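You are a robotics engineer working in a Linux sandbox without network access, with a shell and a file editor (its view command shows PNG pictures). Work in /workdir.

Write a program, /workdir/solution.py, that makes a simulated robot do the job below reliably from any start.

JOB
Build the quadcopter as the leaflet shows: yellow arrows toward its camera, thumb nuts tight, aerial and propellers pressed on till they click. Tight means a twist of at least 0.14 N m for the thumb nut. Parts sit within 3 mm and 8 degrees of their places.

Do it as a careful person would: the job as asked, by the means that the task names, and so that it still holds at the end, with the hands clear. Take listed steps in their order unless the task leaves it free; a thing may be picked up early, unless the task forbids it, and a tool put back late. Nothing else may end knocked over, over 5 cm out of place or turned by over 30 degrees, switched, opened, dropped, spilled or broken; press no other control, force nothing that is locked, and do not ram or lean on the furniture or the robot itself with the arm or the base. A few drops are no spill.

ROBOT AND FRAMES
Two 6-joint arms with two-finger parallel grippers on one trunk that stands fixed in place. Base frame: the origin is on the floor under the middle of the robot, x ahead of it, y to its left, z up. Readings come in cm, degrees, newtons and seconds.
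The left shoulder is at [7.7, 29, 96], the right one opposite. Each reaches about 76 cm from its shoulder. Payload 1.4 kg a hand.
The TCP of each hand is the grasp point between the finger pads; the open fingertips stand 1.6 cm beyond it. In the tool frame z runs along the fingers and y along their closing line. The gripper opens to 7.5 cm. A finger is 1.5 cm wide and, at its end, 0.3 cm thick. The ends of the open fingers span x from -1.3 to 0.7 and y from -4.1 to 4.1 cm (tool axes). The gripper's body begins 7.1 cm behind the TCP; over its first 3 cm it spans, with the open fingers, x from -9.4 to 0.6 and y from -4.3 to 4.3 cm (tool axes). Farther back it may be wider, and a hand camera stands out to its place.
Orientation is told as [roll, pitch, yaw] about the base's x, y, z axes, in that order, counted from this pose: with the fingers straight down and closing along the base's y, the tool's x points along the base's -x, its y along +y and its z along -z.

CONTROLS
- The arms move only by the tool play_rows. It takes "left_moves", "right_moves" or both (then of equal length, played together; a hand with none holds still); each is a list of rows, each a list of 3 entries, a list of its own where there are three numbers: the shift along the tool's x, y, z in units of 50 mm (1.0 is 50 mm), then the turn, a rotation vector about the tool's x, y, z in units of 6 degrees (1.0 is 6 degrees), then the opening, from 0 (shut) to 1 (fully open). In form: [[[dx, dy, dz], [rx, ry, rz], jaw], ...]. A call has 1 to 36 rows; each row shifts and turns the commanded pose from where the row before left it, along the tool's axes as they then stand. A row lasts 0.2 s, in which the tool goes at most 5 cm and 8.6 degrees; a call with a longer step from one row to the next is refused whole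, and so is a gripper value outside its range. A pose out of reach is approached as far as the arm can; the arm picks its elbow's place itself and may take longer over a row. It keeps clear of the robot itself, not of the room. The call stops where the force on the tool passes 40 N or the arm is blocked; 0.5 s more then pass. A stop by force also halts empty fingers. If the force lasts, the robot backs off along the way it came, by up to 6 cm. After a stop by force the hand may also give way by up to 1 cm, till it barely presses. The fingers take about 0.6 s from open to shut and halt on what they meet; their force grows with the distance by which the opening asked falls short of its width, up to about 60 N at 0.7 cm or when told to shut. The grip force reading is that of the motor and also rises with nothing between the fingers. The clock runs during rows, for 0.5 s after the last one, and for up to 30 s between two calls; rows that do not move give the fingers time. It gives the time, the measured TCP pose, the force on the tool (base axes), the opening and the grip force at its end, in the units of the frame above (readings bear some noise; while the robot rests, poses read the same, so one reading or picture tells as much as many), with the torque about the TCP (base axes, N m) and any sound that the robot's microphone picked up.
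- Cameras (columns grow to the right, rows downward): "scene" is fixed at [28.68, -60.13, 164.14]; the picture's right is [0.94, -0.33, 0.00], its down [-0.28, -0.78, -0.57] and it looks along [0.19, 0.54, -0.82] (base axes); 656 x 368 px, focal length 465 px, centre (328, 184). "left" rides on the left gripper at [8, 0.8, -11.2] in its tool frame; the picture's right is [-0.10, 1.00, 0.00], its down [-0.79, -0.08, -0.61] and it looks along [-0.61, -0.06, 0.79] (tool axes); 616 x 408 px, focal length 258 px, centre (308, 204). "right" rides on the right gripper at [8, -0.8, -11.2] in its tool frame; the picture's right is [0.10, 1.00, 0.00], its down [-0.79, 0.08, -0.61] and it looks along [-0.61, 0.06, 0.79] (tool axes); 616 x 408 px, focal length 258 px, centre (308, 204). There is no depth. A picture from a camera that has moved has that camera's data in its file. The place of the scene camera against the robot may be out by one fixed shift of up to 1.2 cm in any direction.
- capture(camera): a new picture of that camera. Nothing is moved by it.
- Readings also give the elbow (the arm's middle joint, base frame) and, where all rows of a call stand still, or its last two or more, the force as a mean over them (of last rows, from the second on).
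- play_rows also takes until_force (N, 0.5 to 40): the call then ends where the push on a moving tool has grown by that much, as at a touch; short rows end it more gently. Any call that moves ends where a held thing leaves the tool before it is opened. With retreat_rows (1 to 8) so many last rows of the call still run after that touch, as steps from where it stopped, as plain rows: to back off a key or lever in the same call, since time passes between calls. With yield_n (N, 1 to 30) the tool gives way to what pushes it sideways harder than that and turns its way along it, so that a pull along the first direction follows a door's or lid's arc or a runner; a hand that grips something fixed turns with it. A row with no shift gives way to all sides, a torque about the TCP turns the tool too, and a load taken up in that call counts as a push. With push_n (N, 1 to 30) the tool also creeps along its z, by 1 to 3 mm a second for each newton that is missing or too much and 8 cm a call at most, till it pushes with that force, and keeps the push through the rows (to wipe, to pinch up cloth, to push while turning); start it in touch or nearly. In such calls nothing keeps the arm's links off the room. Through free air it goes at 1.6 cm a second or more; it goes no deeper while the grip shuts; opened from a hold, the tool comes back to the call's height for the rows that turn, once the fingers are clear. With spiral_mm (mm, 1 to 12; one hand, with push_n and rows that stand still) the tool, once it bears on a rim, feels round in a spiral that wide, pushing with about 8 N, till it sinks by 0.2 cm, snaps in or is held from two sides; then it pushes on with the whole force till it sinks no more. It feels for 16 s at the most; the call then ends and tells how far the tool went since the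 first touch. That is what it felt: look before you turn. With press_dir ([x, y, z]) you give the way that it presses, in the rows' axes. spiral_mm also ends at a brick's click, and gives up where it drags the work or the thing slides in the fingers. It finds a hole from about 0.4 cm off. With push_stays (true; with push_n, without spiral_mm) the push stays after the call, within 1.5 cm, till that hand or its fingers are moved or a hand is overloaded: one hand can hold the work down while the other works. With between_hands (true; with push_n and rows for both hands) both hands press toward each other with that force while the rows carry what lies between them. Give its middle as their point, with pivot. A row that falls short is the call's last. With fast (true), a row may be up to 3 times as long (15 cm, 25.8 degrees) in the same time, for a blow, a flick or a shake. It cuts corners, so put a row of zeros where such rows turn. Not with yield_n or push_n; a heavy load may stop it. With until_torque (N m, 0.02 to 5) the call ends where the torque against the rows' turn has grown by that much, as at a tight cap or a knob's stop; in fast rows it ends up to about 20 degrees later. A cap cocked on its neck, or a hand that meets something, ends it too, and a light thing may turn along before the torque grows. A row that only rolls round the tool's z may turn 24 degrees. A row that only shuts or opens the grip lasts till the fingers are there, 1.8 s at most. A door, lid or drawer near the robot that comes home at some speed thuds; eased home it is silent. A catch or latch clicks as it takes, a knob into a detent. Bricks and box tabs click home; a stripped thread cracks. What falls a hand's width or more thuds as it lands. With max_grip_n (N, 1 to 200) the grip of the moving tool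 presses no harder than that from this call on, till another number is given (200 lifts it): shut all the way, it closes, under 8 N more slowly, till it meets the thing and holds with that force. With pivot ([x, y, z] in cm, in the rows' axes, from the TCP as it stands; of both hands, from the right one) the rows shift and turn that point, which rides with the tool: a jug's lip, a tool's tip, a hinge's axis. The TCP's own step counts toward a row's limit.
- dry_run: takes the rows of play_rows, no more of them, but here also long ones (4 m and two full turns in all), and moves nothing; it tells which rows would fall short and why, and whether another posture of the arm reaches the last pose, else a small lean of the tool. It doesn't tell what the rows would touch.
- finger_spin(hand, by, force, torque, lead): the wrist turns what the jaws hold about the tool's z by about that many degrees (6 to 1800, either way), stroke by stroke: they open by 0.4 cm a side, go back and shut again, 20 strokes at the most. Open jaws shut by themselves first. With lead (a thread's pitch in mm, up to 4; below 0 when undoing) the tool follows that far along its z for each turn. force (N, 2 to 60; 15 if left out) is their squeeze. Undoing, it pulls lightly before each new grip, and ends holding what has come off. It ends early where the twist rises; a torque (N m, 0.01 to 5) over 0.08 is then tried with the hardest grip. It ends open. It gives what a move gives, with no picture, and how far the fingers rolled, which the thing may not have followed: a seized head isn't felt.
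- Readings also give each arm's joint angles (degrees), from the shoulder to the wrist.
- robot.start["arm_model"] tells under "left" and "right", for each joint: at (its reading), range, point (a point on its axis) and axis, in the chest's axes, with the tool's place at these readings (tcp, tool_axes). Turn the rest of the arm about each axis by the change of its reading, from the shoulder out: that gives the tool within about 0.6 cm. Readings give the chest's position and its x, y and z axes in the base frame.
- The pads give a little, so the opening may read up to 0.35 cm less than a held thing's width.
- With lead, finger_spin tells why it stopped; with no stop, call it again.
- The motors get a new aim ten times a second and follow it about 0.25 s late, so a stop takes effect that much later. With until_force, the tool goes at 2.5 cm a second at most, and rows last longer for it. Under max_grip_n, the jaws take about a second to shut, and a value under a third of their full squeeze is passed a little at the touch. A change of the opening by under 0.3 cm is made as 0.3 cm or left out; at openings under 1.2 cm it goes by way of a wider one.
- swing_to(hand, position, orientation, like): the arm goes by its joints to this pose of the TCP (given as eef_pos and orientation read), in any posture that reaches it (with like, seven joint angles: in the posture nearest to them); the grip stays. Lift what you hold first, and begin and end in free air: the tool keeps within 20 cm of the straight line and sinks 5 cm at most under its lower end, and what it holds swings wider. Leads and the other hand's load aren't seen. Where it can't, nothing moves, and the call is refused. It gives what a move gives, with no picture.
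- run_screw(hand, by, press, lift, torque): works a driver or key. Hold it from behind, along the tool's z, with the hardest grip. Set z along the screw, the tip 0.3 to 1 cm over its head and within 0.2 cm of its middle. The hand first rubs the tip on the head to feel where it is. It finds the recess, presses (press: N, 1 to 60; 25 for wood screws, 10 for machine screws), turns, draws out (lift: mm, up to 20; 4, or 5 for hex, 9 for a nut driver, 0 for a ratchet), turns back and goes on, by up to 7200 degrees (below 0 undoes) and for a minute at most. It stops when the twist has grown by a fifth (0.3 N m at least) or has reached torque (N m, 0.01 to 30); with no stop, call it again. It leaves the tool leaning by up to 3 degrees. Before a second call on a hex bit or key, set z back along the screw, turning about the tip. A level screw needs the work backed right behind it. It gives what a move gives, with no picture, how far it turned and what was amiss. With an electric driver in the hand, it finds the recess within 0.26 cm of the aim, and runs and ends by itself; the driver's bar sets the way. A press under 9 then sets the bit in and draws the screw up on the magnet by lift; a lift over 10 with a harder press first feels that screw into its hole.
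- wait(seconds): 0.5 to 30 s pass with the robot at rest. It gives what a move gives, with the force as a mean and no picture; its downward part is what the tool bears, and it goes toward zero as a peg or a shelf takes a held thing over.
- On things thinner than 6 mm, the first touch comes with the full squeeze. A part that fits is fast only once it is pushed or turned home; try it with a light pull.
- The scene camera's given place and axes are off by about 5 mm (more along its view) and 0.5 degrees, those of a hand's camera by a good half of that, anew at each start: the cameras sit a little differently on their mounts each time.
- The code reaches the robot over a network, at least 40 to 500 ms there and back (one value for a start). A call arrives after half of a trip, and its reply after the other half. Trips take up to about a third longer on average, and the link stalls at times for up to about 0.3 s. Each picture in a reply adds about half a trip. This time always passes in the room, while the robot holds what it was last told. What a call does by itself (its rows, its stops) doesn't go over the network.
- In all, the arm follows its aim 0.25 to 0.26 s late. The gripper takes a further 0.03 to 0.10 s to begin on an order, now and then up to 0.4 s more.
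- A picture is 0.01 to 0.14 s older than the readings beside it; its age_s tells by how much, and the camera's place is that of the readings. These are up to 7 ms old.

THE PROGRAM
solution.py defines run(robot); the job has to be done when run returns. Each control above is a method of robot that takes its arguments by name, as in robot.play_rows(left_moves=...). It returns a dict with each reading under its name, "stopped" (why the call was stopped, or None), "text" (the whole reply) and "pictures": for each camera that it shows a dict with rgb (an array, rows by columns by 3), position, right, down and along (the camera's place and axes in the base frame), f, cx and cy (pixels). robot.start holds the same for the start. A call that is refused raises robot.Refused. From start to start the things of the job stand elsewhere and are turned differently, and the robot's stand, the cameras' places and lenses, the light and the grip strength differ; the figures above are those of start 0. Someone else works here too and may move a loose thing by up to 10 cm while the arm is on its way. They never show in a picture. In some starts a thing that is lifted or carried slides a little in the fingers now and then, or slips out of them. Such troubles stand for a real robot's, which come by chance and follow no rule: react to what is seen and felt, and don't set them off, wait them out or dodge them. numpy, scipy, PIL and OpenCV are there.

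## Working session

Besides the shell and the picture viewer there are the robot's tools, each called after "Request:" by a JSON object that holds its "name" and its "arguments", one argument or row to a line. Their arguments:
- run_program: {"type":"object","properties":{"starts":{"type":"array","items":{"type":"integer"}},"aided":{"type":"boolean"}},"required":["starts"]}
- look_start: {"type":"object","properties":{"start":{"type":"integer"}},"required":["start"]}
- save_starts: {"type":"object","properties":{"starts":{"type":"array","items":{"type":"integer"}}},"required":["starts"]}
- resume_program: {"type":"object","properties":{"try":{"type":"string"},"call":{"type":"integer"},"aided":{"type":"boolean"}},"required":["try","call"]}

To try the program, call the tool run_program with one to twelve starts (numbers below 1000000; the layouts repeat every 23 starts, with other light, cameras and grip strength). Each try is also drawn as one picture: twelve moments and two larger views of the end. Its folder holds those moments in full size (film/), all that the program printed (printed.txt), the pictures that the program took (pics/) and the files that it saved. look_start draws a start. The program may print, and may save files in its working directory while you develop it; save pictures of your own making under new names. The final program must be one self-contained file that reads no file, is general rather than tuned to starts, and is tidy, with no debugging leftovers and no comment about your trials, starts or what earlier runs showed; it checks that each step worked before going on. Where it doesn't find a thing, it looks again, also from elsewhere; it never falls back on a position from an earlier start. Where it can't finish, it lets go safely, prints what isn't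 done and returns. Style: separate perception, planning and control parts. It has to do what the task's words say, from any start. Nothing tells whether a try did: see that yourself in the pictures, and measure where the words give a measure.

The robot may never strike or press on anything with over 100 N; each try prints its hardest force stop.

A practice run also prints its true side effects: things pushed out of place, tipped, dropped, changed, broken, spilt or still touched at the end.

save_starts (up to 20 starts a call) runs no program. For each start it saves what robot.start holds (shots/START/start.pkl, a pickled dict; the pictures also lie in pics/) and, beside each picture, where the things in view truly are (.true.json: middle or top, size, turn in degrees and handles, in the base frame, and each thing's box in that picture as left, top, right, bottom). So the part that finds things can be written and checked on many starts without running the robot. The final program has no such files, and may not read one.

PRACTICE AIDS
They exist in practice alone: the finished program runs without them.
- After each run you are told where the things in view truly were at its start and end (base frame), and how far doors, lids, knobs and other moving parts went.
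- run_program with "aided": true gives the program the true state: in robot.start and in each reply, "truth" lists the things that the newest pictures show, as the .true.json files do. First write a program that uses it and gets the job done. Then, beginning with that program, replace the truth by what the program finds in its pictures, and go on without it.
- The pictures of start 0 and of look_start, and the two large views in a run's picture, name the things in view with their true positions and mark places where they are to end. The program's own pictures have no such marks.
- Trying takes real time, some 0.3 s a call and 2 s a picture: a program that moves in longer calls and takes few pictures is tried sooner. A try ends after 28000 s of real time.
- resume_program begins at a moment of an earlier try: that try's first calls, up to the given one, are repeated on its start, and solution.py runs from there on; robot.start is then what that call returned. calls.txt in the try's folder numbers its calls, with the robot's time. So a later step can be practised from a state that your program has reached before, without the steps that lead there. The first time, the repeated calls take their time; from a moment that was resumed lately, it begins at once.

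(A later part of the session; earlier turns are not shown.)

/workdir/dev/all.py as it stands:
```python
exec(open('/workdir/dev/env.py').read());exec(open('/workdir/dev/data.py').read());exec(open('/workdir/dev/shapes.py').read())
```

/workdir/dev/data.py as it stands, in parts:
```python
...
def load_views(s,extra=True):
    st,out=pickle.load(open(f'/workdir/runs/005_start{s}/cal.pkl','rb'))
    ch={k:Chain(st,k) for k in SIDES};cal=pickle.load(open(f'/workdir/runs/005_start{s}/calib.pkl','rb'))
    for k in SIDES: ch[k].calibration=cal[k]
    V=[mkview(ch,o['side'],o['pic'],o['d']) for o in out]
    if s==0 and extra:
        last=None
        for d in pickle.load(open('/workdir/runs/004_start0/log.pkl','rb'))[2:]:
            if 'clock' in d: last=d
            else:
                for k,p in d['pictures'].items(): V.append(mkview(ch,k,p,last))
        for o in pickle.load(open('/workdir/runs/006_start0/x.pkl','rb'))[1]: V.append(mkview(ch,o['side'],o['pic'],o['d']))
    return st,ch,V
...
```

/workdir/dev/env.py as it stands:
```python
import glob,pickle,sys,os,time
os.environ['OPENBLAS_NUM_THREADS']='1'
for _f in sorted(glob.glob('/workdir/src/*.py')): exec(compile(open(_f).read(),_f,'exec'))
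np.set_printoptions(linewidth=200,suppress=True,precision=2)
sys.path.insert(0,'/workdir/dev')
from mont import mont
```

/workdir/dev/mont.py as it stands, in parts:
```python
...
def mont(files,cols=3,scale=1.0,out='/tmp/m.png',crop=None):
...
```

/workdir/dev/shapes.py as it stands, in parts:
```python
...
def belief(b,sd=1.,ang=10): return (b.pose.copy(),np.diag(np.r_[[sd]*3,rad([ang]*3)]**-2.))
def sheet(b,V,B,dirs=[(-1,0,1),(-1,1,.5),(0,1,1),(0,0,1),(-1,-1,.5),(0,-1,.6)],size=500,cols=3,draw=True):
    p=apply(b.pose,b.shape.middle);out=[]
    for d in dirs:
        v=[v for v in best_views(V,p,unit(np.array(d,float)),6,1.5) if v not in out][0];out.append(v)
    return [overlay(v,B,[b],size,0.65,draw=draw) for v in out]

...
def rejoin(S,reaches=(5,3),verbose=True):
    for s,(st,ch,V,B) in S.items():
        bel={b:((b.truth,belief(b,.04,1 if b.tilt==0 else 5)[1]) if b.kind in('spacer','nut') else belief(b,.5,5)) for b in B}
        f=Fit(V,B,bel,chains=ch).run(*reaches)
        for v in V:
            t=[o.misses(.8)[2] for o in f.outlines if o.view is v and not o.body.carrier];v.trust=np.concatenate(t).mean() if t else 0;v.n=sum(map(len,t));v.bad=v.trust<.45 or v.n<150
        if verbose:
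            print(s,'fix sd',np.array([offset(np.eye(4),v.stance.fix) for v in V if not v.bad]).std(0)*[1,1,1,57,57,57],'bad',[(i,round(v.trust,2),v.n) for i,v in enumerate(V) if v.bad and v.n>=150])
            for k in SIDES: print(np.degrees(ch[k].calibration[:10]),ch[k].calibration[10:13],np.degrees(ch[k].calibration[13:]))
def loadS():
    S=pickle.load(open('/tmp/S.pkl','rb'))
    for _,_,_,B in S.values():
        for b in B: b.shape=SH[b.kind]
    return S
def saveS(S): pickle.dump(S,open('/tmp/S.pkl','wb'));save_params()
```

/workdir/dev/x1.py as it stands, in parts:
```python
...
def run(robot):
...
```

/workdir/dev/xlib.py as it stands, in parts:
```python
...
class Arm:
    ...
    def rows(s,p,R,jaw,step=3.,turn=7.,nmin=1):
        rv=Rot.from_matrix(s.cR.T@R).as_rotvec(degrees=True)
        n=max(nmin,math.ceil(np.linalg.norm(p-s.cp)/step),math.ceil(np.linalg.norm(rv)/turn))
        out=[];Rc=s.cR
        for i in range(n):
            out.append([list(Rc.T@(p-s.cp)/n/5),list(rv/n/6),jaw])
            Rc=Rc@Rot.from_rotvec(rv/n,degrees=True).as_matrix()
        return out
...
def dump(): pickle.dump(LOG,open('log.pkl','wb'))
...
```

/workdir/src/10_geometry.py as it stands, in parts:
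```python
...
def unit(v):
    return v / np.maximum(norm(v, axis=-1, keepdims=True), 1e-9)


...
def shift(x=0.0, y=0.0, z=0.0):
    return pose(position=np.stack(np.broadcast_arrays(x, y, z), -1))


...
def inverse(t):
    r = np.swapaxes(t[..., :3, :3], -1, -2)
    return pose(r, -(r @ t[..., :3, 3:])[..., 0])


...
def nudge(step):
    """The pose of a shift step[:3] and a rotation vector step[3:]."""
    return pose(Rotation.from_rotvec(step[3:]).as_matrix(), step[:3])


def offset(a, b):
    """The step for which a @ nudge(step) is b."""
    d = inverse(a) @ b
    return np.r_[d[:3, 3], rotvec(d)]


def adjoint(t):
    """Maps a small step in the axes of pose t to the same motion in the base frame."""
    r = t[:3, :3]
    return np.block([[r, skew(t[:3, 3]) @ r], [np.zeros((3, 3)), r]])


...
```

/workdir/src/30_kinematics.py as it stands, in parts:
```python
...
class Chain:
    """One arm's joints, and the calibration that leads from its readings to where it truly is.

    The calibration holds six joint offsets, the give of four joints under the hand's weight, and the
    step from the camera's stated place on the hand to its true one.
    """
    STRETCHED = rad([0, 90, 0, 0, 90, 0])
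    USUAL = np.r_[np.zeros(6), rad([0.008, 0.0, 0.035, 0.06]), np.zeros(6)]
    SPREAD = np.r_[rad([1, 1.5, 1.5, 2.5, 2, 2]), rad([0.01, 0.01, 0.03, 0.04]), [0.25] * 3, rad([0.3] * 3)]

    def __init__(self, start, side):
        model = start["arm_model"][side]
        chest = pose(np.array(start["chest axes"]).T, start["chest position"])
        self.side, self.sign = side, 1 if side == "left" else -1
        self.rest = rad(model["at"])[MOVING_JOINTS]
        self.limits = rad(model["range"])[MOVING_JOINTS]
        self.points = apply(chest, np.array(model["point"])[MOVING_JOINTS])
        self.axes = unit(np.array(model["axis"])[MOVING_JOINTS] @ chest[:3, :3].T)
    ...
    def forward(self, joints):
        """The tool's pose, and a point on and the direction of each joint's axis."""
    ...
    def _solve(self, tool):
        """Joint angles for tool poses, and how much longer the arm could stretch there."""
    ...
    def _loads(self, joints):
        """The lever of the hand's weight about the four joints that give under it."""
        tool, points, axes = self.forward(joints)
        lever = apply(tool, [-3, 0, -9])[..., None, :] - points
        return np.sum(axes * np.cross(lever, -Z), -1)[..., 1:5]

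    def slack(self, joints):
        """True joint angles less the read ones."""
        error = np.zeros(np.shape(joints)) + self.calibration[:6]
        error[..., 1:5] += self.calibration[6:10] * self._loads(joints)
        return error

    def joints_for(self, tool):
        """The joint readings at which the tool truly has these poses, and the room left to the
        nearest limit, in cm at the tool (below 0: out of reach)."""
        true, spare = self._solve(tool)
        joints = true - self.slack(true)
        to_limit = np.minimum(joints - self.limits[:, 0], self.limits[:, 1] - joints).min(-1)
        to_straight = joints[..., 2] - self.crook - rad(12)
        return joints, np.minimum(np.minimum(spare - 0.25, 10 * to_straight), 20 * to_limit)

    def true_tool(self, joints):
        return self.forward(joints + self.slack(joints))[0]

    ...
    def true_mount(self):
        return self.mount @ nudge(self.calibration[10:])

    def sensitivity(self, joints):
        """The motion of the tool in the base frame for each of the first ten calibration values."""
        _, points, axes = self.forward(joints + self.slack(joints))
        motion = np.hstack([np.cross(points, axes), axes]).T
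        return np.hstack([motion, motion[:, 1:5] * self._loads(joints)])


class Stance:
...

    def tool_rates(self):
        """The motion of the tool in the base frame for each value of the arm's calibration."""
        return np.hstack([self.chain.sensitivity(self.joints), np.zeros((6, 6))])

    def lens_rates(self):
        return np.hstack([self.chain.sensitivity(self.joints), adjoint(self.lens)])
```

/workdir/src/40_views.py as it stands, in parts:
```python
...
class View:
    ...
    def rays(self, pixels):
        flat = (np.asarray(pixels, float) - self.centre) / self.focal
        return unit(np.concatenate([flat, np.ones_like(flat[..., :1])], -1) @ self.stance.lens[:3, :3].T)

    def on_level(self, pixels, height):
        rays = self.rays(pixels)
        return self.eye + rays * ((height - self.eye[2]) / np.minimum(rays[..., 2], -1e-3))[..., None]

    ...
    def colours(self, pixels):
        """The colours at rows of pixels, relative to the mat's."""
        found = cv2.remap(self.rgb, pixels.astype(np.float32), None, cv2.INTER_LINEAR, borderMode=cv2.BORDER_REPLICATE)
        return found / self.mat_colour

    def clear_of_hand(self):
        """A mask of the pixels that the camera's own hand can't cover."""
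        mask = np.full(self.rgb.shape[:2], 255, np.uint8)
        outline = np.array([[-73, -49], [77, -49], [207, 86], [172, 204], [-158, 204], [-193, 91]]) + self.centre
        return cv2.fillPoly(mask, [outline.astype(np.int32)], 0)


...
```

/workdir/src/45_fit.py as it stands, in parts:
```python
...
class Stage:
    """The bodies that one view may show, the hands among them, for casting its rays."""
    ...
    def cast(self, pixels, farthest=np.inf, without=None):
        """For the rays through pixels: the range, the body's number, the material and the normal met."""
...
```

```bash
cd /workdir; cat > /tmp/a.py <<'E'
exec(open('/workdir/dev/all.py').read())
S=loadS();Fit.FIX_SPREAD=Fit.FIX_SPREAD*4
for s in (0,):
    st,ch,V,B=S[s]
    f=Fit(V,B,{b:((b.truth,belief(b,.1,3)[1]) if b.kind in('spacer','nut') else belief(b,.1,1)) for b in B}).run(6,4,3,3)
    for k in SIDES:
        prev=None
        for i,v in enumerate(V):
            if v.side!=k: continue
            n=sum(len(o.rows) for o in f.outlines if o.view is v);q=v.stance.joints
            if n>400:
                e=np.linalg.solve(ch[k].sensitivity(q)[:,:6],adjoint(v.stance.tool)@offset(np.eye(4),v.stance.fix))
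                print(i,k[0],n,np.degrees(q).round(),'err',np.degrees(e),'tot',np.degrees(e+ch[k].slack(q)),'dir',np.sign(np.round(q-prev,2)).astype(int) if prev is not None else '')
            prev=q
E
time python /tmp/a.py
```

```text
0 l 1561 [ -5.  22. 106.  19.  88. -33.] err [ 0.48 -0.62  0.72 -0.51 -0.37  0.68] tot [-0.27  1.33 -2.25  4.61 -0.71 -0.93] dir 
1 l 1390 [  5.  24.  97.  48.  86. -68.] err [ 0.09  0.48 -1.25  0.9  -0.28  0.24] tot [-0.66  2.46 -4.26  5.64 -0.6  -1.38] dir [ 1  1 -1  1 -1 -1]
2 l 972 [ 37.  46.  59.  49. 111.  18.] err [-0.09  0.32 -0.1  -0.34  0.07 -0.46] tot [-0.84  2.18 -3.06  4.61 -0.21 -2.08] dir [ 1  1 -1  1  1  1]
3 l 1406 [ 23.  35.  79.  74. 107.  35.] err [ 0.27  0.68 -1.32  0.7   0.27  0.75] tot [-0.48  2.66 -4.39  4.98 -0.02 -0.87] dir [-1 -1  1  1 -1  1]
4 l 1357 [ 14.   7. 120.  31. 110. -54.] err [ 0.27 -0.44  0.76 -0.76 -0.54  0.12] tot [-0.48  1.6  -2.23  4.15 -0.76 -1.5 ] dir [-1 -1  1 -1  1 -1]
5 l 1511 [32. 24. 96. 32. 86. 70.] err [-0.38 -0.3   1.12 -0.74  0.37 -0.51] tot [-1.13  1.64 -1.83  4.33 -0.04 -2.13] dir [ 1  1 -1  1 -1  1]
6 l 1393 [32. 39. 72. 47. 77. 63.] err [-0.2   0.19 -0.06  0.23  0.58 -0.6 ] tot [-0.95  2.07 -3.03  5.15  0.13 -2.21] dir [-1  1 -1  1 -1 -1]
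7 l 859 [ 18.   2. 124.  21.  94. -63.] err [ 0.12 -0.44  1.26 -1.36 -0.22 -0.08] tot [-0.63  1.59 -1.69  3.78 -0.52 -1.7 ] dir [-1 -1  1 -1  1 -1]
8 l 1842 [  6.   9. 116.  32.  85.  27.] err [ 0.49 -0.55  1.07 -0.88  0.09  0.49] tot [-0.26  1.48 -1.92  4.03 -0.31 -1.12] dir [-1  1 -1  1 -1  1]
9 l 1746 [ -3.  52.  44.  78.  83. -11.] err [ 0.62  3.24 -7.    4.06 -0.15  0.62] tot [ -0.13   5.12 -10.02   8.63  -0.52  -1.  ] dir [-1  1 -1  1 -1 -1]
10 l 804 [ 40.  42.  69.  65.  94. -32.] err [-0.34  1.22 -1.97  1.37  0.57 -0.43] tot [-1.09  3.15 -5.    5.91  0.27 -2.04] dir [ 1 -1  1 -1  1 -1]
11 l 410 [  6.  58.  34.  64. 111.  15.] err [ 1.31  2.49 -3.51  1.51  1.6   1.71] tot [ 0.56  4.32 -6.48  6.44  1.33  0.09] dir [-1  1 -1 -1  1  1]
12 l 824 [ 12.  50.  57.  61.  72. -55.] err [ 0.02  2.09 -4.35  2.65  0.36  0.04] tot [-0.73  3.96 -7.35  7.39 -0.04 -1.58] dir [ 1 -1  1 -1 -1 -1]
13 l 1713 [-6. 29. 93. 35. 71.  6.] err [ 0.51 -0.25  0.14  0.05 -0.11  0.55] tot [-0.24  1.68 -2.84  4.95 -0.54 -1.07] dir [-1 -1  1 -1 -1  1]
14 l 652 [ 25.  52.  57.  43. 104. -73.] err [-0.02  1.21 -2.59  1.38 -0.23 -0.05] tot [-0.77  3.04 -5.54  6.42 -0.47 -1.67] dir [ 1  1 -1  1  1 -1]
15 l 880 [ 38.  21. 110.  25. 117. -21.] err [-0.31 -0.37  1.29 -1.32 -0.02 -0.5 ] tot [-1.06  1.62 -1.71  3.59 -0.24 -2.11] dir [ 1 -1  1 -1  1  1]
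16 l 1225 [-17.  27.  85.  62.  84.  24.] err [ 0.86 -0.11 -0.31  0.36 -0.5   0.81] tot [ 0.11  1.86 -3.34  4.93 -0.9  -0.81] dir [-1  1 -1  1 -1  1]
17 l 949 [ 6. 30. 96. 44. 77. 86.] err [ 0.5  -0.05 -0.33  0.35  0.34  0.62] tot [-0.25  1.91 -3.34  5.1  -0.12 -1.  ] dir [ 1  1  1 -1 -1  1]
18 l 1467 [  5.  33.  86.  51.  89. -23.] err [ 0.14  0.32 -1.18  0.99 -0.21  0.43] tot [-0.61  2.27 -4.2   5.65 -0.54 -1.19] dir [-1  1 -1  1  1 -1]
19 l 1653 [31. 34. 78. 61. 94. 54.] err [-0.01  0.27 -0.26  0.22  0.53  0.02] tot [-0.76  2.21 -3.27  4.87  0.16 -1.6 ] dir [ 1  1 -1  1  1  1]
20 l 1428 [ -9.   6. 118.  32.  96.   6.] err [ 0.68 -0.76  1.27 -0.87 -0.56  0.96] tot [-0.07  1.28 -1.72  4.06 -0.89 -0.66] dir [-1 -1  1 -1  1 -1]
21 l 949 [ 52.  28.  93.  48. 115. -59.] err [-0.58  0.08  0.78 -0.69  0.39 -0.61] tot [-1.33  2.05 -2.23  4.01  0.2  -2.23] dir [ 1  1 -1  1  1 -1]
22 l 761 [ 15.  15. 113.  30.  72. -41.] err [-0.14  0.08  0.23 -0.18  0.1  -0.4 ] tot [-0.89  2.09 -2.77  4.72 -0.31 -2.02] dir [-1 -1  1 -1 -1  1]
23 l 862 [ 48.  34.  85.  49. 114.  -6.] err [-0.34 -0.12  0.86 -0.66  0.34 -0.59] tot [-1.09  1.82 -2.16  4.01  0.11 -2.21] dir [ 1  1 -1  1  1  1]
24 l 608 [-12.  44.  72.  39.  64.  88.] err [ 0.62 -0.61  0.48 -0.62 -0.43  0.76] tot [-0.13  1.25 -2.48  4.38 -0.93 -0.86] dir [-1  1 -1 -1 -1  1]
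25 l 797 [ 27.  22. 103.  38.  78. -45.] err [-0.49  0.23 -0.11  0.31  0.4  -0.53] tot [-1.24  2.21 -3.12  5.13  0.03 -2.15] dir [ 1 -1  1  0  1 -1]
49 l 988 [19. 20. 85. 40. 90.  0.] err [ 0.43 -0.2   0.73 -0.81  0.21  0.12] tot [-0.32  1.73 -2.2   4.33 -0.14 -1.5 ] dir [-1 -1 -1  1  1  1]
53 l 1086 [28. 56. 47. 43. 90.  0.] err [-0.16  0.95 -1.61  0.82  0.11 -0.27] tot [-0.91  2.75 -4.54  5.95 -0.24 -1.88] dir [ 1 -1  1  1 -1 -1]
54 l 1020 [29. 60. 46. 44. 90. -0.] err [-0.26  1.17 -2.3   1.4   0.13 -0.32] tot [-1.01  2.97 -5.25  6.44 -0.22 -1.94] dir [ 1  1 -1  1  0  0]
55 l 864 [25. 57. 54. 39. 88. 42.] err [ 0.05  0.92 -1.66  1.06  0.25 -0.21] tot [-0.7   2.73 -4.61  6.12 -0.14 -1.82] dir [-1 -1  1 -1 -1  1]
56 l 916 [24. 50. 71. 30. 88. 86.] err [ 0.07  0.32 -0.46  0.21  0.19 -0.32] tot [-0.68  2.15 -3.4   5.33 -0.22 -1.94] dir [-1 -1  1 -1 -1  1]
57 l 1075 [ 32.  57.  55.  39.  92. -42.] err [-0.39  1.14 -2.17  1.4  -0.06 -0.53] tot [-1.14  2.95 -5.11  6.45 -0.38 -2.15] dir [ 1  1 -1  1  1 -1]
58 l 942 [ 34.  50.  70.  30.  92. -86.] err [-0.38  0.56 -1.15  0.87 -0.04 -0.48] tot [-1.13  2.39 -4.1   5.98 -0.34 -2.09] dir [ 1 -1  1 -1  1 -1]
59 l 1221 [-7. 48. 63. 59. 90. -0.] err [ 0.74  1.11 -3.08  2.24 -0.39  0.71] tot [-0.01  3.   -6.09  6.89 -0.73 -0.9 ] dir [-1 -1 -1  1 -1  1]
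60 l 1096 [ -2.  40.  80.  51.  91. -74.] err [ 0.32  0.9  -2.4   1.61 -0.53  0.57] tot [-0.43  2.82 -5.41  6.33 -0.83 -1.05] dir [ 1 -1  1 -1  1 -1]
61 l 1292 [ 7. 50. 64. 45. 90. -0.] err [ 0.22  1.36 -3.52  2.73 -0.19  0.41] tot [-0.53  3.21 -6.5   7.58 -0.54 -1.21] dir [ 1  1 -1 -1 -1  1]
72 l 1529 [34. 47. 52. 81. 90. 34.] err [-0.24  1.56 -2.73  1.44  0.85  0.13] tot [-0.99  3.48 -5.77  5.9   0.47 -1.49] dir [ 1 -1 -1  1  1  1]
75 l 1053 [ 41.  46.  54.  80.  90. -39.] err [-0.5   2.18 -3.48  1.93  0.74 -0.2 ] tot [-1.25  4.1  -6.52  6.38  0.43 -1.82] dir [ 1 -1  1 -1  0 -1]
77 l 1281 [32. 36. 72. 73. 90. 92.] err [ 0.08  0.64 -0.82  0.39  0.82  0.09] tot [-0.67  2.58 -3.85  4.93  0.42 -1.53] dir [-1 -1  1 -1  0  1]
79 l 742 [26. 50. 74. 34. 90.  0.] err [-0.09  0.29 -0.92  0.8   0.22 -0.25] tot [-0.84  2.16 -3.91  5.68 -0.13 -1.87] dir [-1  1  1 -1  1 -1]
81 l 1024 [29. 66. 44. 48. 91.  3.] err [-0.46  1.48 -3.26  2.11  0.02 -0.46] tot [-1.21  3.29 -6.23  7.01 -0.32 -2.07] dir [ 1  1 -1  1  1  1]
26 r 1111 [ 16.  70.  16.  80. 101.  10.] err [  0.21 -20.75  42.48 -21.83   0.22   0.27] tot [  0.11 -20.12  41.43 -20.24   0.74   2.72] dir 
28 r 471 [ 15.  21. 112.  28. 105.  60.] err [-0.18  0.25 -0.11 -0.11 -0.13 -0.1 ] tot [-0.27  0.88 -1.15  1.55  0.41  2.35] dir [ 1 -1  1 -1  1 -1]
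29 r 1019 [ 15.  64.  43.  41.  92. -26.] err [ 0.29 -0.09  0.06 -0.23  0.19 -0.02] tot [ 0.19  0.54 -0.94  1.52  0.73  2.43] dir [ 0  1 -1  1 -1 -1]
30 r 992 [ 18.  22. 110.  28. 103.  42.] err [-0.27  0.14  0.11 -0.27 -0.1  -0.15] tot [-0.37  0.76 -0.93  1.39  0.43  2.3 ] dir [ 1 -1  1 -1  1  1]
31 r 906 [ -6.  26. 110.  33.  71.  36.] err [-0.07  0.23 -0.26 -0.   -0.12  0.12] tot [-0.17  0.85 -1.33  1.57  0.53  2.57] dir [-1  1  1  1 -1 -1]
32 r 983 [ 7. 38. 90. 18. 80. -1.] err [-0.04  0.04 -0.23  0.16  0.01  0.01] tot [-0.14  0.67 -1.25  1.92  0.6   2.46] dir [ 1  1 -1 -1  1 -1]
33 r 476 [-15.  32. 107.  43.  56.  53.] err [ 0.25  0.04 -0.1  -0.17 -0.12  0.17] tot [ 0.15  0.66 -1.2   1.3   0.6   2.62] dir [-1 -1  1  1 -1  1]
35 r 951 [11. 37. 84. 42. 73. 26.] err [-0.08  0.07 -0.02 -0.04  0.16  0.12] tot [-0.18  0.69 -1.06  1.58  0.8   2.57] dir [ 1 -1  1  1  1 -1]
37 r 792 [ 13.  28. 102.  42.  99.  29.] err [ 0.    0.16 -0.12 -0.04 -0.02  0.1 ] tot [-0.09  0.78 -1.18  1.51  0.52  2.55] dir [ 1  1 -1  1  1  0]
38 r 1140 [ 10.  59.  44.  44.  74. -57.] err [ 0.17  0.58 -1.15  0.58 -0.18  0.05] tot [ 0.07  1.21 -2.15  2.35  0.4   2.5 ] dir [-1  1 -1  1 -1 -1]
39 r 894 [  1.  22. 118.  20.  69.  48.] err [ 0.08  0.22 -0.05 -0.15  0.    0.01] tot [-0.02  0.84 -1.11  1.5   0.66  2.46] dir [-1 -1  1 -1 -1  1]
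40 r 654 [ -4.  31. 112.  24.  50.  91.] err [ 0.04 -0.1   0.37 -0.33 -0.07 -0.08] tot [-0.05  0.52 -0.71  1.28  0.66  2.37] dir [-1  1 -1  1 -1  1]
43 r 856 [ 30.  31.  84.  48. 103. -44.] err [ 0.1  -0.06  0.24 -0.04  0.25  0.2 ] tot [ 0.    0.56 -0.8   1.59  0.73  2.65] dir [ 1  1 -1  1  1 -1]
45 r 578 [ 1. 43. 78. 62. 74. 58.] err [ 0.04 -0.1   0.09 -0.32  0.14  0.24] tot [-0.06  0.52 -0.99  1.14  0.8   2.69] dir [ 1  1 -1  1 -1  0]
47 r 594 [19. 32. 95. 44. 95. 14.] err [-0.03  0.35 -0.39  0.15  0.04  0.01] tot [-0.12  0.98 -1.45  1.71  0.59  2.46] dir [ 1  1 -1  1  1  1]
62 r 1071 [19. 20. 85. 40. 90.  0.] err [ 0.12 -0.29  0.69 -0.49  0.13  0.11] tot [ 0.03  0.34 -0.31  1.28  0.69  2.56] dir [ 1 -1 -1  1 -1  1]
65 r 944 [19. 58. 53. 34. 90.  0.] err [-0.04  0.31 -0.36  0.09  0.25 -0.02] tot [-0.14  0.94 -1.36  1.86  0.8   2.43] dir [ 1 -1  1  1 -1 -1]
66 r 1356 [26. 43. 79. 33. 90. -0.] err [-0.13  0.39 -0.35  0.24  0.01 -0.12] tot [-0.22  1.01 -1.37  1.93  0.57  2.33] dir [ 1 -1  1 -1  0  0]
67 r 904 [ 2. 43. 77. 50. 90.  0.] err [ 0.29  0.38 -0.73  0.38 -0.05  0.34] tot [ 0.19  1.   -1.78  1.94  0.51  2.79] dir [-1 -1 -1  1  0  0]
69 r 1142 [ 26.  22. 115.  27.  65. -55.] err [-0.39  0.14  0.11 -0.01  0.07 -0.27] tot [-0.49  0.76 -0.95  1.63  0.7   2.18] dir [ 1 -1  1 -1 -1  1]
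70 r 1223 [ 17.  37.  85.  54.  55. -82.] err [-0.    0.05 -0.05  0.05 -0.06  0.08] tot [-0.1   0.67 -1.11  1.6   0.6   2.53] dir [-1  1 -1  1 -1 -1]
71 r 1222 [ 17.  37.  85.  54.  55. -82.] err [-0.    0.1  -0.07  0.05 -0.07  0.08] tot [-0.1   0.72 -1.12  1.6   0.59  2.53] dir [0 0 0 0 0 0]
73 r 1222 [ 17.  37.  85.  54.  55. -82.] err [-0.01  0.09 -0.05  0.05 -0.07  0.07] tot [-0.11  0.71 -1.11  1.6   0.58  2.52] dir [0 0 0 0 0 0]
74 r 1220 [ 17.  37.  85.  54.  55. -82.] err [-0.01  0.08 -0.05  0.06 -0.06  0.07] tot [-0.11  0.71 -1.11  1.61  0.6   2.52] dir [0 0 0 0 0 0]
76 r 1225 [ 17.  37.  85.  54.  55. -82.] err [-0.02  0.1  -0.06  0.06 -0.07  0.06] tot [-0.12  0.72 -1.12  1.61  0.58  2.51] dir [0 0 0 0 0 0]
78 r 1422 [24. 44. 68. 46. 90. -0.] err [-0.1   0.1  -0.04 -0.    0.14 -0.06] tot [-0.19  0.72 -1.06  1.66  0.7   2.39] dir [ 1  1 -1 -1  1  1]
80 r 1428 [24. 44. 68. 46. 90. -0.] err [-0.13  0.24 -0.31  0.18  0.07 -0.05] tot [-0.23  0.86 -1.33  1.84  0.63  2.4 ] dir [0 0 0 0 0 0]
82 r 1429 [24. 44. 68. 46. 90. -0.] err [-0.11  0.16 -0.18  0.1   0.08 -0.01] tot [-0.21  0.79 -1.2   1.76  0.64  2.44] dir [0 0 0 0 0 0]
83 r 1426 [24. 44. 68. 46. 90. -0.] err [-0.12  0.13 -0.11  0.04  0.08 -0.02] tot [-0.22  0.75 -1.13  1.7   0.64  2.43] dir [0 0 0 0 0 0]
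real	0m6.442s
user	0m6.323s
sys	0m0.096s
```

```bash
cd /workdir; cat > /tmp/a.py <<'E'
exec(open('/workdir/dev/all.py').read())
S=loadS();Fit.FIX_SPREAD=Fit.FIX_SPREAD*4
for s in S:
    st,ch,V,B=S[s]
    f=Fit(V,B,{b:((b.truth,belief(b,.05,3)[1]) if b.kind in('spacer','nut') else belief(b,.3,1)) for b in B}).run(6,4,3,3)
    for k in SIDES:
        c=ch[k];rows=[]
        for i,v in enumerate(V):
            if v.side!=k or sum(len(o.rows) for o in f.outlines if o.view is v)<500: continue
            q=v.stance.joints;_,pts,ax=c.forward(q);Ai=np.linalg.inv(adjoint(v.stance.lens));tr=lambda d:np.r_[d,0,0,0];ro=lambda d,p:np.r_[np.cross(p,d),d]
            ex={'shift':[tr(X),tr(Y),tr(Z)],'tilt':[ro(X,c.foot),ro(Y,c.foot)],'links':[tr(unit(pts[2]-pts[1])),tr(unit(pts[3]-pts[2]))],'gain':[ro(ax[j],pts[j])*q[j] for j in range(6)]}
            rows.append((Ai@v.stance.lens_rates(),{n:Ai@np.array(e).T for n,e in ex.items()},Ai@adjoint(v.stance.tool)@offset(np.eye(4),v.stance.fix)))
        w=np.r_[1,1,1,20,20,20]
        for names in ([],['shift'],['tilt'],['links'],['gain'],['shift','tilt'],['shift','tilt','links']):
            A=np.vstack([np.hstack([a]+[e[n] for n in names])*w[:,None] for a,e,_ in rows]);b=np.concatenate([y*w for *_,y in rows])
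            sd=np.r_[Chain.SPREAD,[1]*(A.shape[1]-16)];x=np.linalg.solve(A.T@A/.07**2+np.diag(sd**-2.),A.T@b/.07**2-np.r_[c.calibration-Chain.USUAL,np.zeros(len(sd)-16)]/sd**2)
            r=(b-A@x).reshape(-1,6)/w;print(s,k,len(rows),names,'%.3f cm %.2f deg'%(r[:,:3].std(),np.degrees(r[:,3:].std())),np.round(x[16:],3).tolist())
E
time python /tmp/a.py
```

```text
0 left 40 [] 0.298 cm 0.35 deg []
0 left 40 ['shift'] 0.143 cm 0.29 deg [1.355, -0.195, -0.653]
0 left 40 ['tilt'] 0.275 cm 0.26 deg [0.011, -0.021]
0 left 40 ['links'] 0.263 cm 0.32 deg [0.247, 0.573]
0 left 40 ['gain'] 0.196 cm 0.46 deg [-0.026, 0.005, 0.023, 0.024, 0.006, 0.002]
0 left 40 ['shift', 'tilt'] 0.070 cm 0.15 deg [1.435, -0.078, -0.656, 0.01, -0.027]
0 left 40 ['shift', 'tilt', 'links'] 0.066 cm 0.15 deg [1.518, -0.116, -0.475, 0.01, -0.028, -0.107, -0.084]
0 right 27 [] 0.085 cm 0.10 deg []
0 right 27 ['shift'] 0.071 cm 0.11 deg [0.258, -0.047, -0.642]
0 right 27 ['tilt'] 0.083 cm 0.10 deg [-0.0, -0.009]
0 right 27 ['links'] 0.084 cm 0.10 deg [-0.051, 0.026]
0 right 27 ['gain'] 0.072 cm 0.11 deg [-0.012, -0.003, 0.002, 0.008, 0.007, 0.001]
0 right 27 ['shift', 'tilt'] 0.068 cm 0.11 deg [0.269, -0.052, -0.721, -0.002, -0.011]
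0 right 27 ['shift', 'tilt', 'links'] 0.060 cm 0.10 deg [0.562, 0.061, -0.838, -0.003, -0.008, -0.083, -0.287]
3 left 22 [] 0.230 cm 0.32 deg []
3 left 22 ['shift'] 0.117 cm 0.29 deg [0.919, -0.134, 0.647]
3 left 22 ['tilt'] 0.218 cm 0.20 deg [0.005, -0.023]
3 left 22 ['links'] 0.168 cm 0.29 deg [0.535, 0.562]
3 left 22 ['gain'] 0.154 cm 0.36 deg [-0.016, 0.016, 0.033, 0.026, 0.011, 0.001]
3 left 22 ['shift', 'tilt'] 0.064 cm 0.13 deg [1.01, -0.085, 0.603, 0.004, -0.03]
3 left 22 ['shift', 'tilt', 'links'] 0.052 cm 0.12 deg [0.865, -0.055, 0.197, 0.005, -0.029, 0.215, 0.191]
3 right 21 [] 0.129 cm 0.24 deg []
3 right 21 ['shift'] 0.112 cm 0.23 deg [-0.148, -0.125, -0.38]
3 right 21 ['tilt'] 0.129 cm 0.22 deg [0.006, -0.011]
3 right 21 ['links'] 0.103 cm 0.23 deg [-0.187, -0.296]
3 right 21 ['gain'] 0.119 cm 0.24 deg [-0.001, -0.002, -0.011, -0.011, 0.006, -0.002]
3 right 21 ['shift', 'tilt'] 0.111 cm 0.21 deg [-0.188, -0.158, -0.303, 0.005, -0.015]
3 right 21 ['shift', 'tilt', 'links'] 0.089 cm 0.20 deg [0.287, -0.02, -0.841, 0.005, -0.013, 0.044, -0.492]
9 left 17 [] 0.178 cm 0.13 deg []
9 left 17 ['shift'] 0.094 cm 0.11 deg [-0.887, 0.036, 0.794]
9 left 17 ['tilt'] 0.156 cm 0.13 deg [0.006, -0.012]
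9 left 17 ['links'] 0.172 cm 0.13 deg [-0.012, -0.306]
9 left 17 ['gain'] 0.130 cm 0.24 deg [0.014, 0.008, -0.005, -0.007, 0.007, -0.002]
9 left 17 ['shift', 'tilt'] 0.059 cm 0.10 deg [-0.861, 0.079, 0.817, 0.007, -0.006]
9 left 17 ['shift', 'tilt', 'links'] 0.048 cm 0.10 deg [-0.958, 0.106, 0.41, 0.008, -0.005, 0.226, 0.122]
9 right 6 [] 0.064 cm 0.12 deg []
9 right 6 ['shift'] 0.049 cm 0.12 deg [-0.135, -0.041, -0.725]
9 right 6 ['tilt'] 0.050 cm 0.08 deg [0.003, -0.01]
9 right 6 ['links'] 0.053 cm 0.13 deg [-0.433, -0.065]
9 right 6 ['gain'] 0.059 cm 0.11 deg [0.002, 0.0, 0.006, 0.008, 0.015, -0.002]
9 right 6 ['shift', 'tilt'] 0.034 cm 0.08 deg [-0.264, -0.065, -0.337, 0.003, -0.011]
9 right 6 ['shift', 'tilt', 'links'] 0.031 cm 0.08 deg [-0.223, -0.056, -0.598, 0.004, -0.011, 0.174, -0.221]
real	0m12.682s
user	0m12.560s
sys	0m0.112s
```

```bash
cd /workdir; python - <<'E'
s=open('src/30_kinematics.py').read()
s=s.replace('''    The calibration holds six joint offsets, the give of four joints under the hand's weight, and the
    step from the camera's stated place on the hand to its true one.
''','''    The calibration holds six joint offsets, the give of four joints under the hand's weight, and the
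    steps from the stated to the true place of the camera on the hand and of the arm in the room.
''')
s=s.replace("rad([0.008, 0.0, 0.035, 0.06]), np.zeros(6)]","rad([0.008, 0.0, 0.035, 0.04]), np.zeros(12)]")
s=s.replace("rad([0.01, 0.01, 0.03, 0.04]), [0.25] * 3, rad([0.3] * 3)]","rad([0.01, 0.01, 0.03, 0.04]),\n                   [0.25] * 3, rad([0.3] * 3), [0.8] * 3, rad([1.0] * 3)]")
s=s.replace("true, spare = self._solve(tool)","true, spare = self._solve(inverse(self.placement()) @ tool)")
s=s.replace("return self.forward(joints + self.slack(joints))[0]","return self.placement() @ self.forward(joints + self.slack(joints))[0]")
s=s.replace('''        return self.mount @ nudge(self.calibration[10:])
''','''        return self.mount @ nudge(self.calibration[10:16])

    def placement(self):
        return shift(*self.foot) @ nudge(self.calibration[16:]) @ shift(*-self.foot)

    def move_by(self, t):
        """Places the whole arm anew, after a change t of the base frame."""
        self.calibration[16:] = offset(shift(*self.foot), t @ self.placement() @ shift(*self.foot))
''')
s=s.replace('''for each of the first ten calibration values."""''','''for each value of the calibration."""''')
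s=s.replace('''        motion = np.hstack([np.cross(points, axes), axes]).T
        return np.hstack([motion, motion[:, 1:5] * self._loads(joints)])''','''        motion = adjoint(self.placement()) @ np.hstack([np.cross(points, axes), axes]).T
        whole = adjoint(self.placement() @ shift(*self.foot))
        return np.hstack([motion, motion[:, 1:5] * self._loads(joints), np.zeros((6, 6)), whole])''')
i=s.index('    def tool_rates')
s=s[:i]+'''    def tool_rates(self):
        return self.chain.sensitivity(self.joints)

    def lens_rates(self):
        rates = self.tool_rates()
        rates[:, 10:16] = adjoint(self.lens)
        return rates
'''
open('src/30_kinematics.py','w').write(s)
s=open('dev/shapes.py').read()
s=s.replace("print(np.degrees(ch[k].calibration[:10]),ch[k].calibration[10:13],np.degrees(ch[k].calibration[13:]))","c=ch[k].calibration;print(np.degrees(c[:10]),c[10:13],np.degrees(c[13:16]),c[16:19],np.degrees(c[19:]))")
open('dev/shapes.py','w').write(s)
s=open('dev/data.py').read()
s=s.replace("ch[k].calibration=cal[k]","ch[k].calibration=np.r_[cal[k],np.zeros(6)]")
open('dev/data.py','w').write(s)
E
cat > /tmp/a.py <<'E'
exec(open('/workdir/dev/all.py').read())
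S=loadS()
for st,ch,V,B in S.values():
    for c in ch.values(): c.calibration=np.r_[c.calibration,np.zeros(6)]
rejoin(S,(5,4,3,3,3));saveS(S)
st,ch,V,B=S[0]
mont(sum([sheet([b for b in B if b.kind==k][1],V,B,[(-1,0,1),(0,1,.3),(0,0,1),(0,-1,.2),(-1,0,.1)],360) for k in('nut','spacer')],[])+sheet(B[-1],V,B,[(-1,0,1),(0,1,.3),(0,0,1),(0,-1,.2),(-1,0,.1)],360),5)
E
time python /tmp/a.py
```

```text
0 fix sd [0.08 0.07 0.08 0.16 0.12 0.12] bad []
[-0.06  0.48  0.29  3.69 -0.77 -1.11  0.01 -0.    0.05  0.04] [ 0.14 -0.12 -0.27] [-0.16 -0.15 -0.15] [ 1.59 -0.1  -0.37] [ 0.52 -1.19  0.06]
[-0.13  0.12 -0.58  2.    0.14  2.63  0.01 -0.    0.03  0.04] [-0.11  0.14  0.43] [ 0.06 -0.2  -0.04] [ 0.36  0.01 -0.51] [ 0.04 -0.51 -0.13]
3 fix sd [0.06 0.07 0.05 0.09 0.12 0.09] bad []
[-0.28  1.5   0.58  1.52 -0.69  0.02  0.    0.    0.04  0.05] [-0.42  0.19 -0.34] [-0.03 -0.11  0.08] [ 1.04 -0.13  0.38] [ 0.36 -1.45  0.28]
[-0.23  0.15 -0.12  0.35 -1.   -1.14  0.01  0.    0.04  0.06] [-0.21 -0.06  0.  ] [0.14 0.02 0.06] [ 0.01 -0.2  -0.4 ] [ 0.45 -0.81 -0.23]
9 fix sd [0.06 0.07 0.04 0.07 0.1  0.11] bad []
[ 0.15  0.93 -0.66 -2.07  0.87  0.46  0.   -0.    0.04  0.06] [ 0.07  0.17 -0.09] [ 0.11 -0.18 -0.18] [-1.13 -0.04  0.34] [ 0.43 -0.61 -0.15]
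[-0.08 -0.57  0.46 -1.7  -0.23 -1.2   0.02 -0.    0.02  0.05] [-0.07 -0.26 -0.34] [-0.06 -0.12 -0.1 ] [-0.49  0.1  -0.41] [ 0.24 -0.78 -0.08]
real	0m34.765s
user	0m34.573s
sys	0m0.160s
```

View /tmp/m.png

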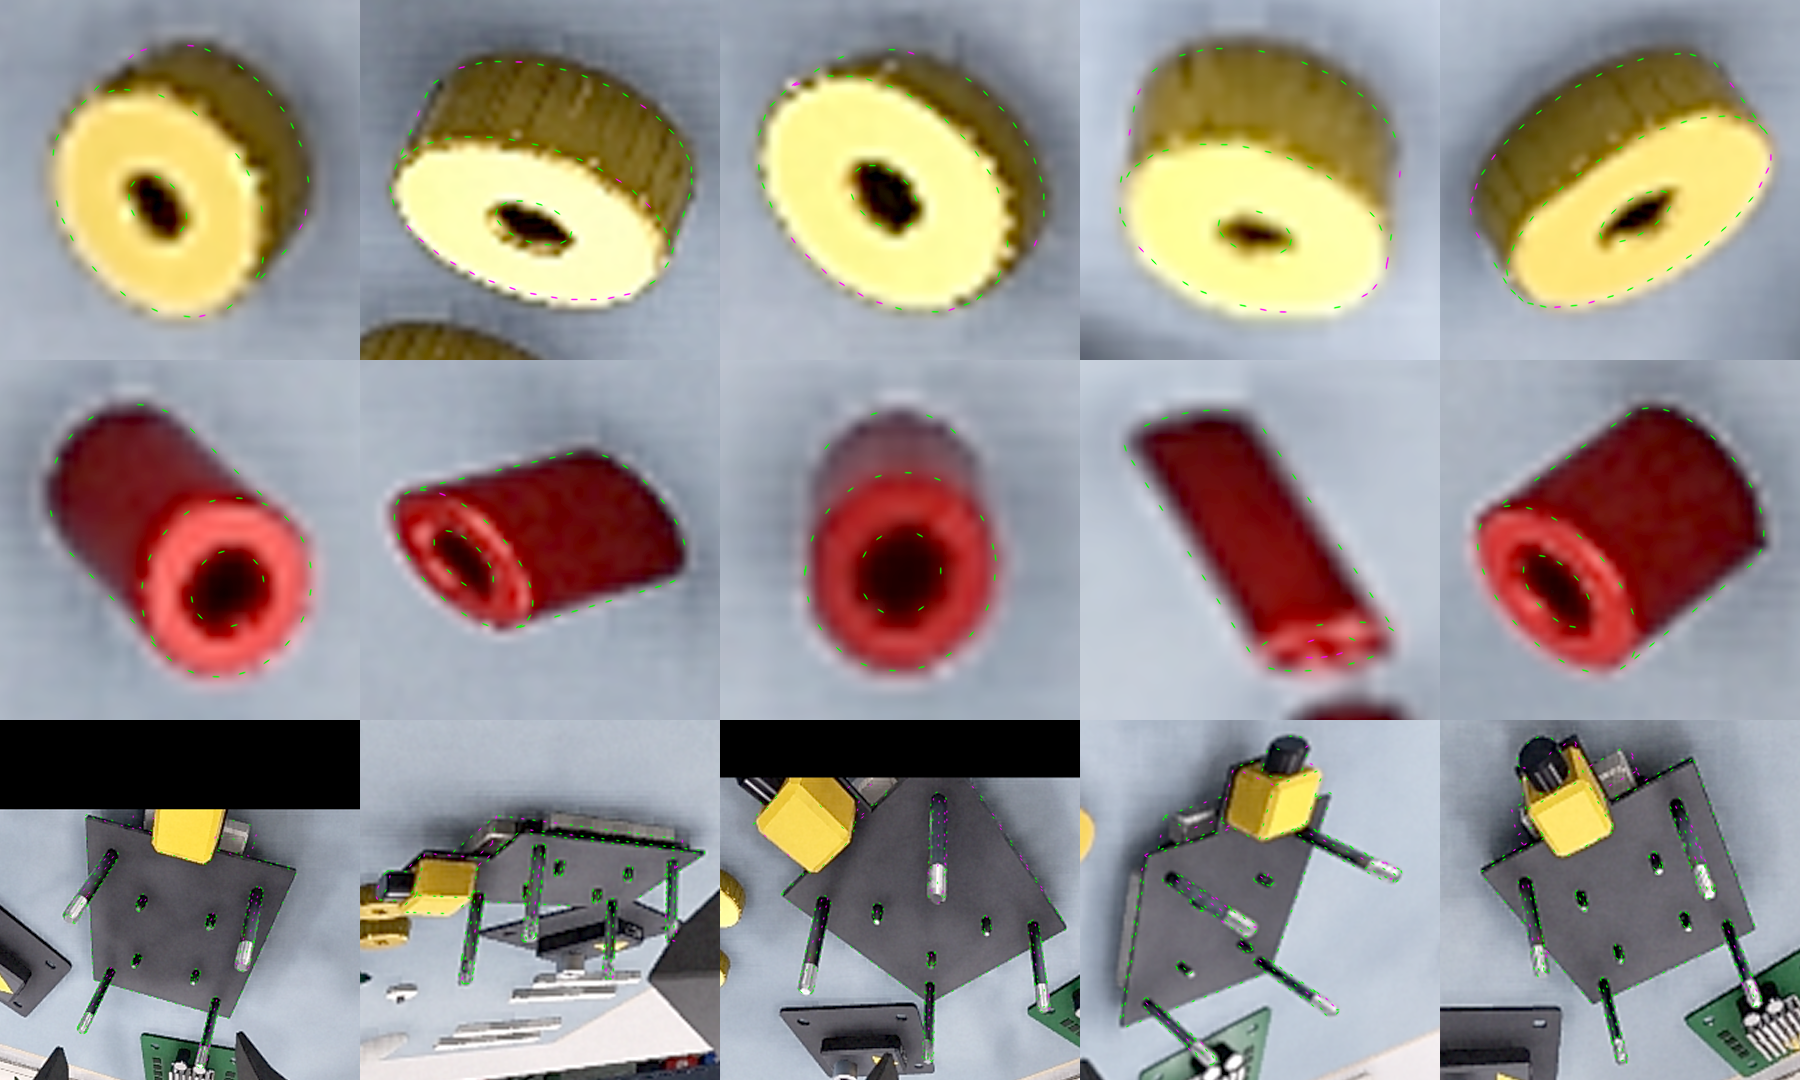

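```bash
cd /workdir; cat > /tmp/a.py <<'E'
exec(open('/workdir/dev/all.py').read())
S=loadS();C={}
rng=np.random.default_rng(0)
for s,(st,ch,V,B) in S.items():
    for v in V:
        if v.bad: continue
        stage=Stage(v,B);px=rng.uniform([3,3],[612,404],(20000,2));r,m,mat,n=stage.cast(px)
        ok=np.ones(len(px),bool)
        for d in ((1.3,0),(-1.3,0),(0,1.3),(0,-1.3)): ok&=stage.cast(px+d)[2]==mat
        P_=v.on_level(px,75);onmat=(abs(P_[:,0]-53.5)<17)&(abs(P_[:,1])<32)&(v.rays(px)[:,2]<-.2)&(v.clear_of_hand()[px[:,1].astype(int),px[:,0].astype(int)]>0)
        col=v.colours(px[None])[0]
        for k,name in enumerate(MATERIALS):
            sel=ok&(mat==k)&((m<len(B)) if k else onmat&(rng.random(len(px))<.05))&(v.clear_of_hand()[px[:,1].astype(int),px[:,0].astype(int)]>0)
            C.setdefault(name,[]).append(col[sel])
C={k:np.vstack(c) for k,c in C.items()};pickle.dump(C,open('/tmp/C.pkl','wb'))
im=np.full((800,1600,3),255,np.uint8)
for k,c in C.items():
    if not len(c) or k=='mixed': continue
    c=c[rng.permutation(len(c))[:4000]];l=c.mean(1);a=(c[:,0]-c[:,1])/(l+.15);b=((c[:,0]+c[:,1])/2-c[:,2])/(l+.15)*1.155
    col={'mat':(200,200,0),'dark':(0,0,0),'red':(0,0,255),'orange':(0,130,255),'blue':(255,0,0),'green':(0,160,0),'yellow':(0,210,220)}[k]
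    for x,y,L in zip(a,b,l): im[int(np.clip(400-y*190,0,799)),int(np.clip(400+x*190,0,799))]=col;im[int(np.clip(799-L*480,0,799)),int(np.clip(800+np.hypot(x,y)*340,800,1599))]=col
    q=lambda x:np.percentile(x,[2,10,50,90,98])
    print(k,len(c),'hue',q(np.degrees(np.arctan2(b,a))%360),'sat',q(np.hypot(a,b)),'lum',q(l))
cv2.imwrite('/tmp/m.png',im)
E
time python /tmp/a.py
```

```text
mat 4000 hue [ 17.2   46.21 203.22 266.64 337.74] sat [0.   0.01 0.02 0.05 0.17] lum [0.37 0.75 1.02 1.12 1.22]Traceback (most recent call last):
  File "/tmp/a.py", line 20, in <module>
    col={'mat':(200,200,0),'dark':(0,0,0),'red':(0,0,255),'orange':(0,130,255),'blue':(255,0,0),'green':(0,160,0),'yellow':(0,210,220)}[k]
        ~~~~~~~~~~~~~~~~~~~~~~~~~~~~~~~~~~~~~~~~~~~~~~~~~~~~~~~~~~~~~~~~~~~~~~~~~~~~~~~~~~~~~~~~~~~~~~~~~~~~~~~~~~~~~~~~~~~~~~~~~~~~~~~^^^
KeyError: 'white'

real	0m7.627s
user	0m7.507s
sys	0m0.100s
```

View /tmp/m.png

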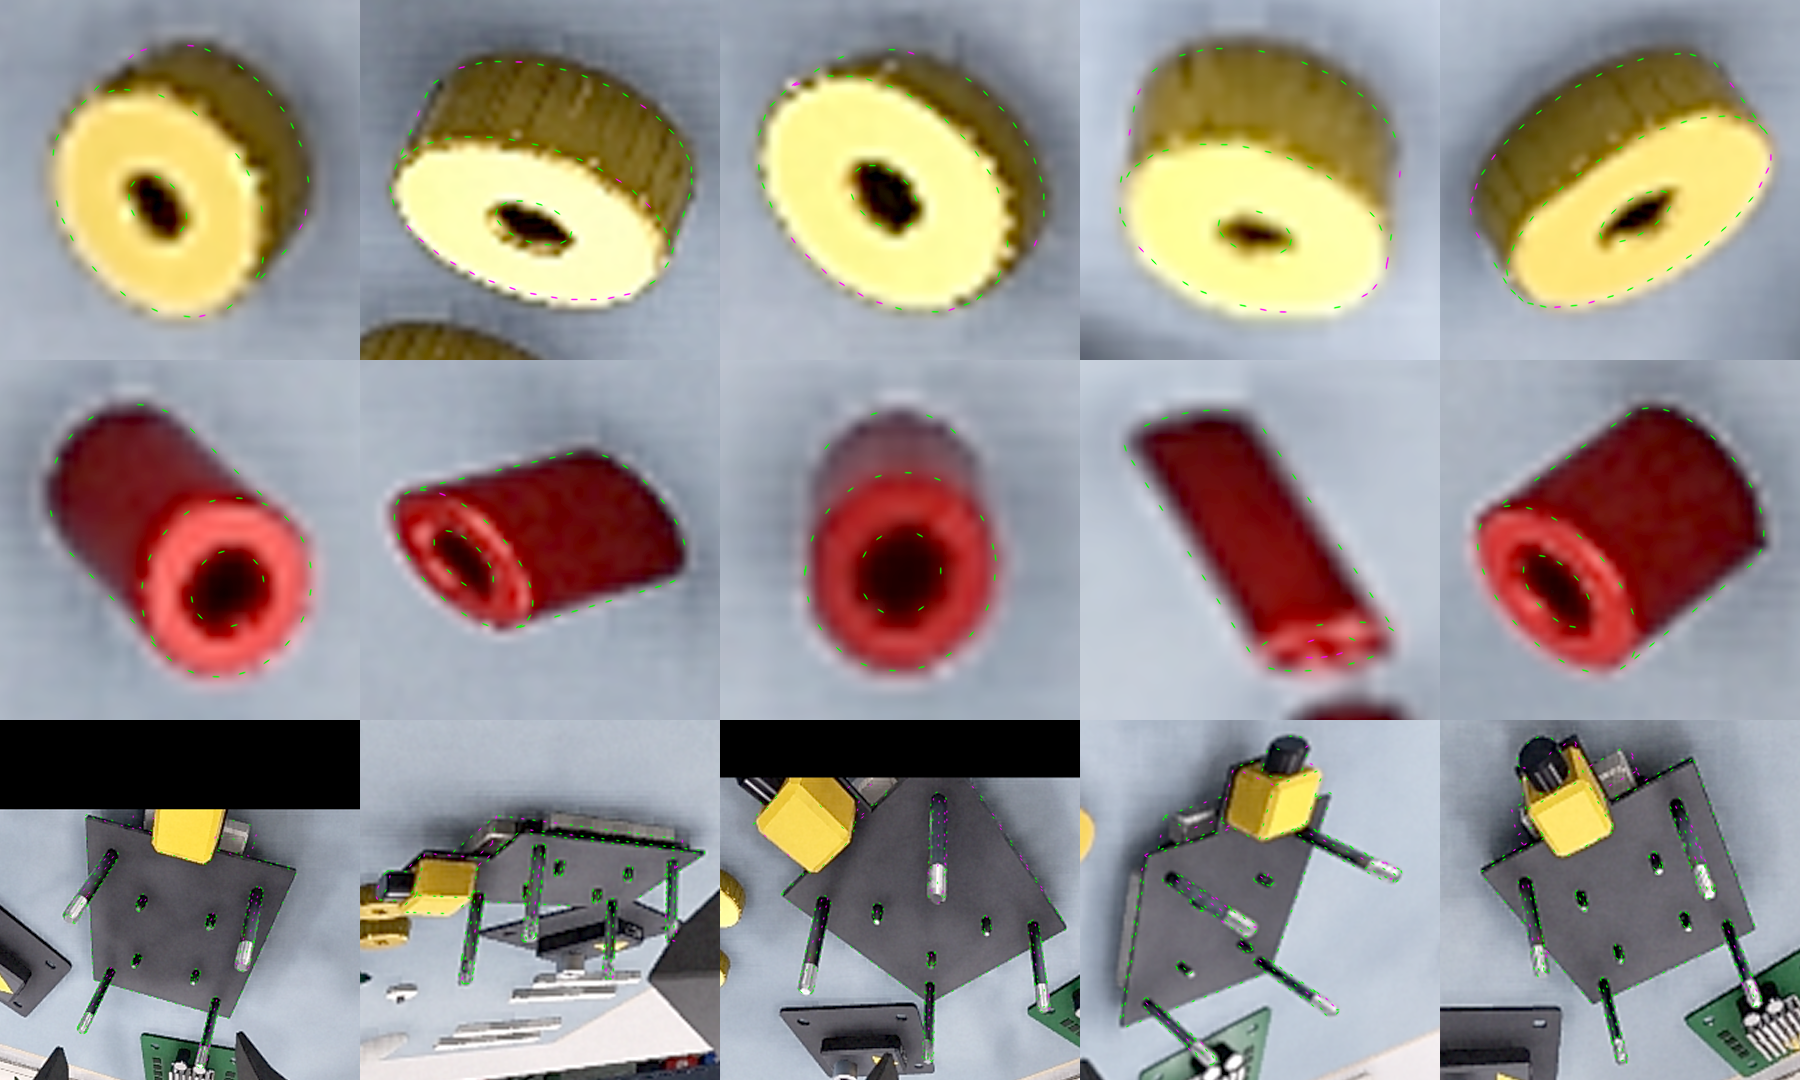

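```bash
cd /workdir; sed -i "s/col={'mat'/col={'white':(255,0,255),'mat'/" /tmp/a.py; python /tmp/a.py
```

```text
mat 4000 hue [ 17.2   46.21 203.22 266.64 337.74] sat [0.   0.01 0.02 0.05 0.17] lum [0.37 0.75 1.02 1.12 1.22]
white 355 hue [48.3  49.95 60.92 64.58 66.71] sat [0.08 0.12 0.16 0.18 0.2 ] lum [0.88 1.21 1.32 1.49 1.63]
dark 4000 hue [  4.03  12.54  30.01 288.32 355.53] sat [0.03 0.05 0.09 0.12 0.36] lum [0.02 0.07 0.35 0.47 0.57]
red 4000 hue [25.82 28.46 30.2  31.95 33.77] sat [0.72 1.13 1.62 1.96 2.14] lum [0.11 0.13 0.19 0.57 0.77]
orange 4000 hue [37.79 39.99 44.67 51.44 59.79] sat [0.92 1.07 1.37 1.71 1.83] lum [0.25 0.37 0.76 1.04 1.2 ]
blue 4000 hue [ 67.93 251.5  254.43 258.33 271.47] sat [0.3  0.58 0.83 1.06 1.19] lum [0.15 0.22 0.53 0.85 1.05]
green 4000 hue [ 66.72 132.64 159.25 166.84 209.7 ] sat [0.04 0.13 0.5  0.7  0.79] lum [0.06 0.15 0.34 0.62 1.22]
yellow 4000 hue [64.06 66.68 71.38 82.   84.16] sat [0.45 0.69 0.99 1.19 1.33] lum [0.2  0.27 0.92 1.2  1.37]
```

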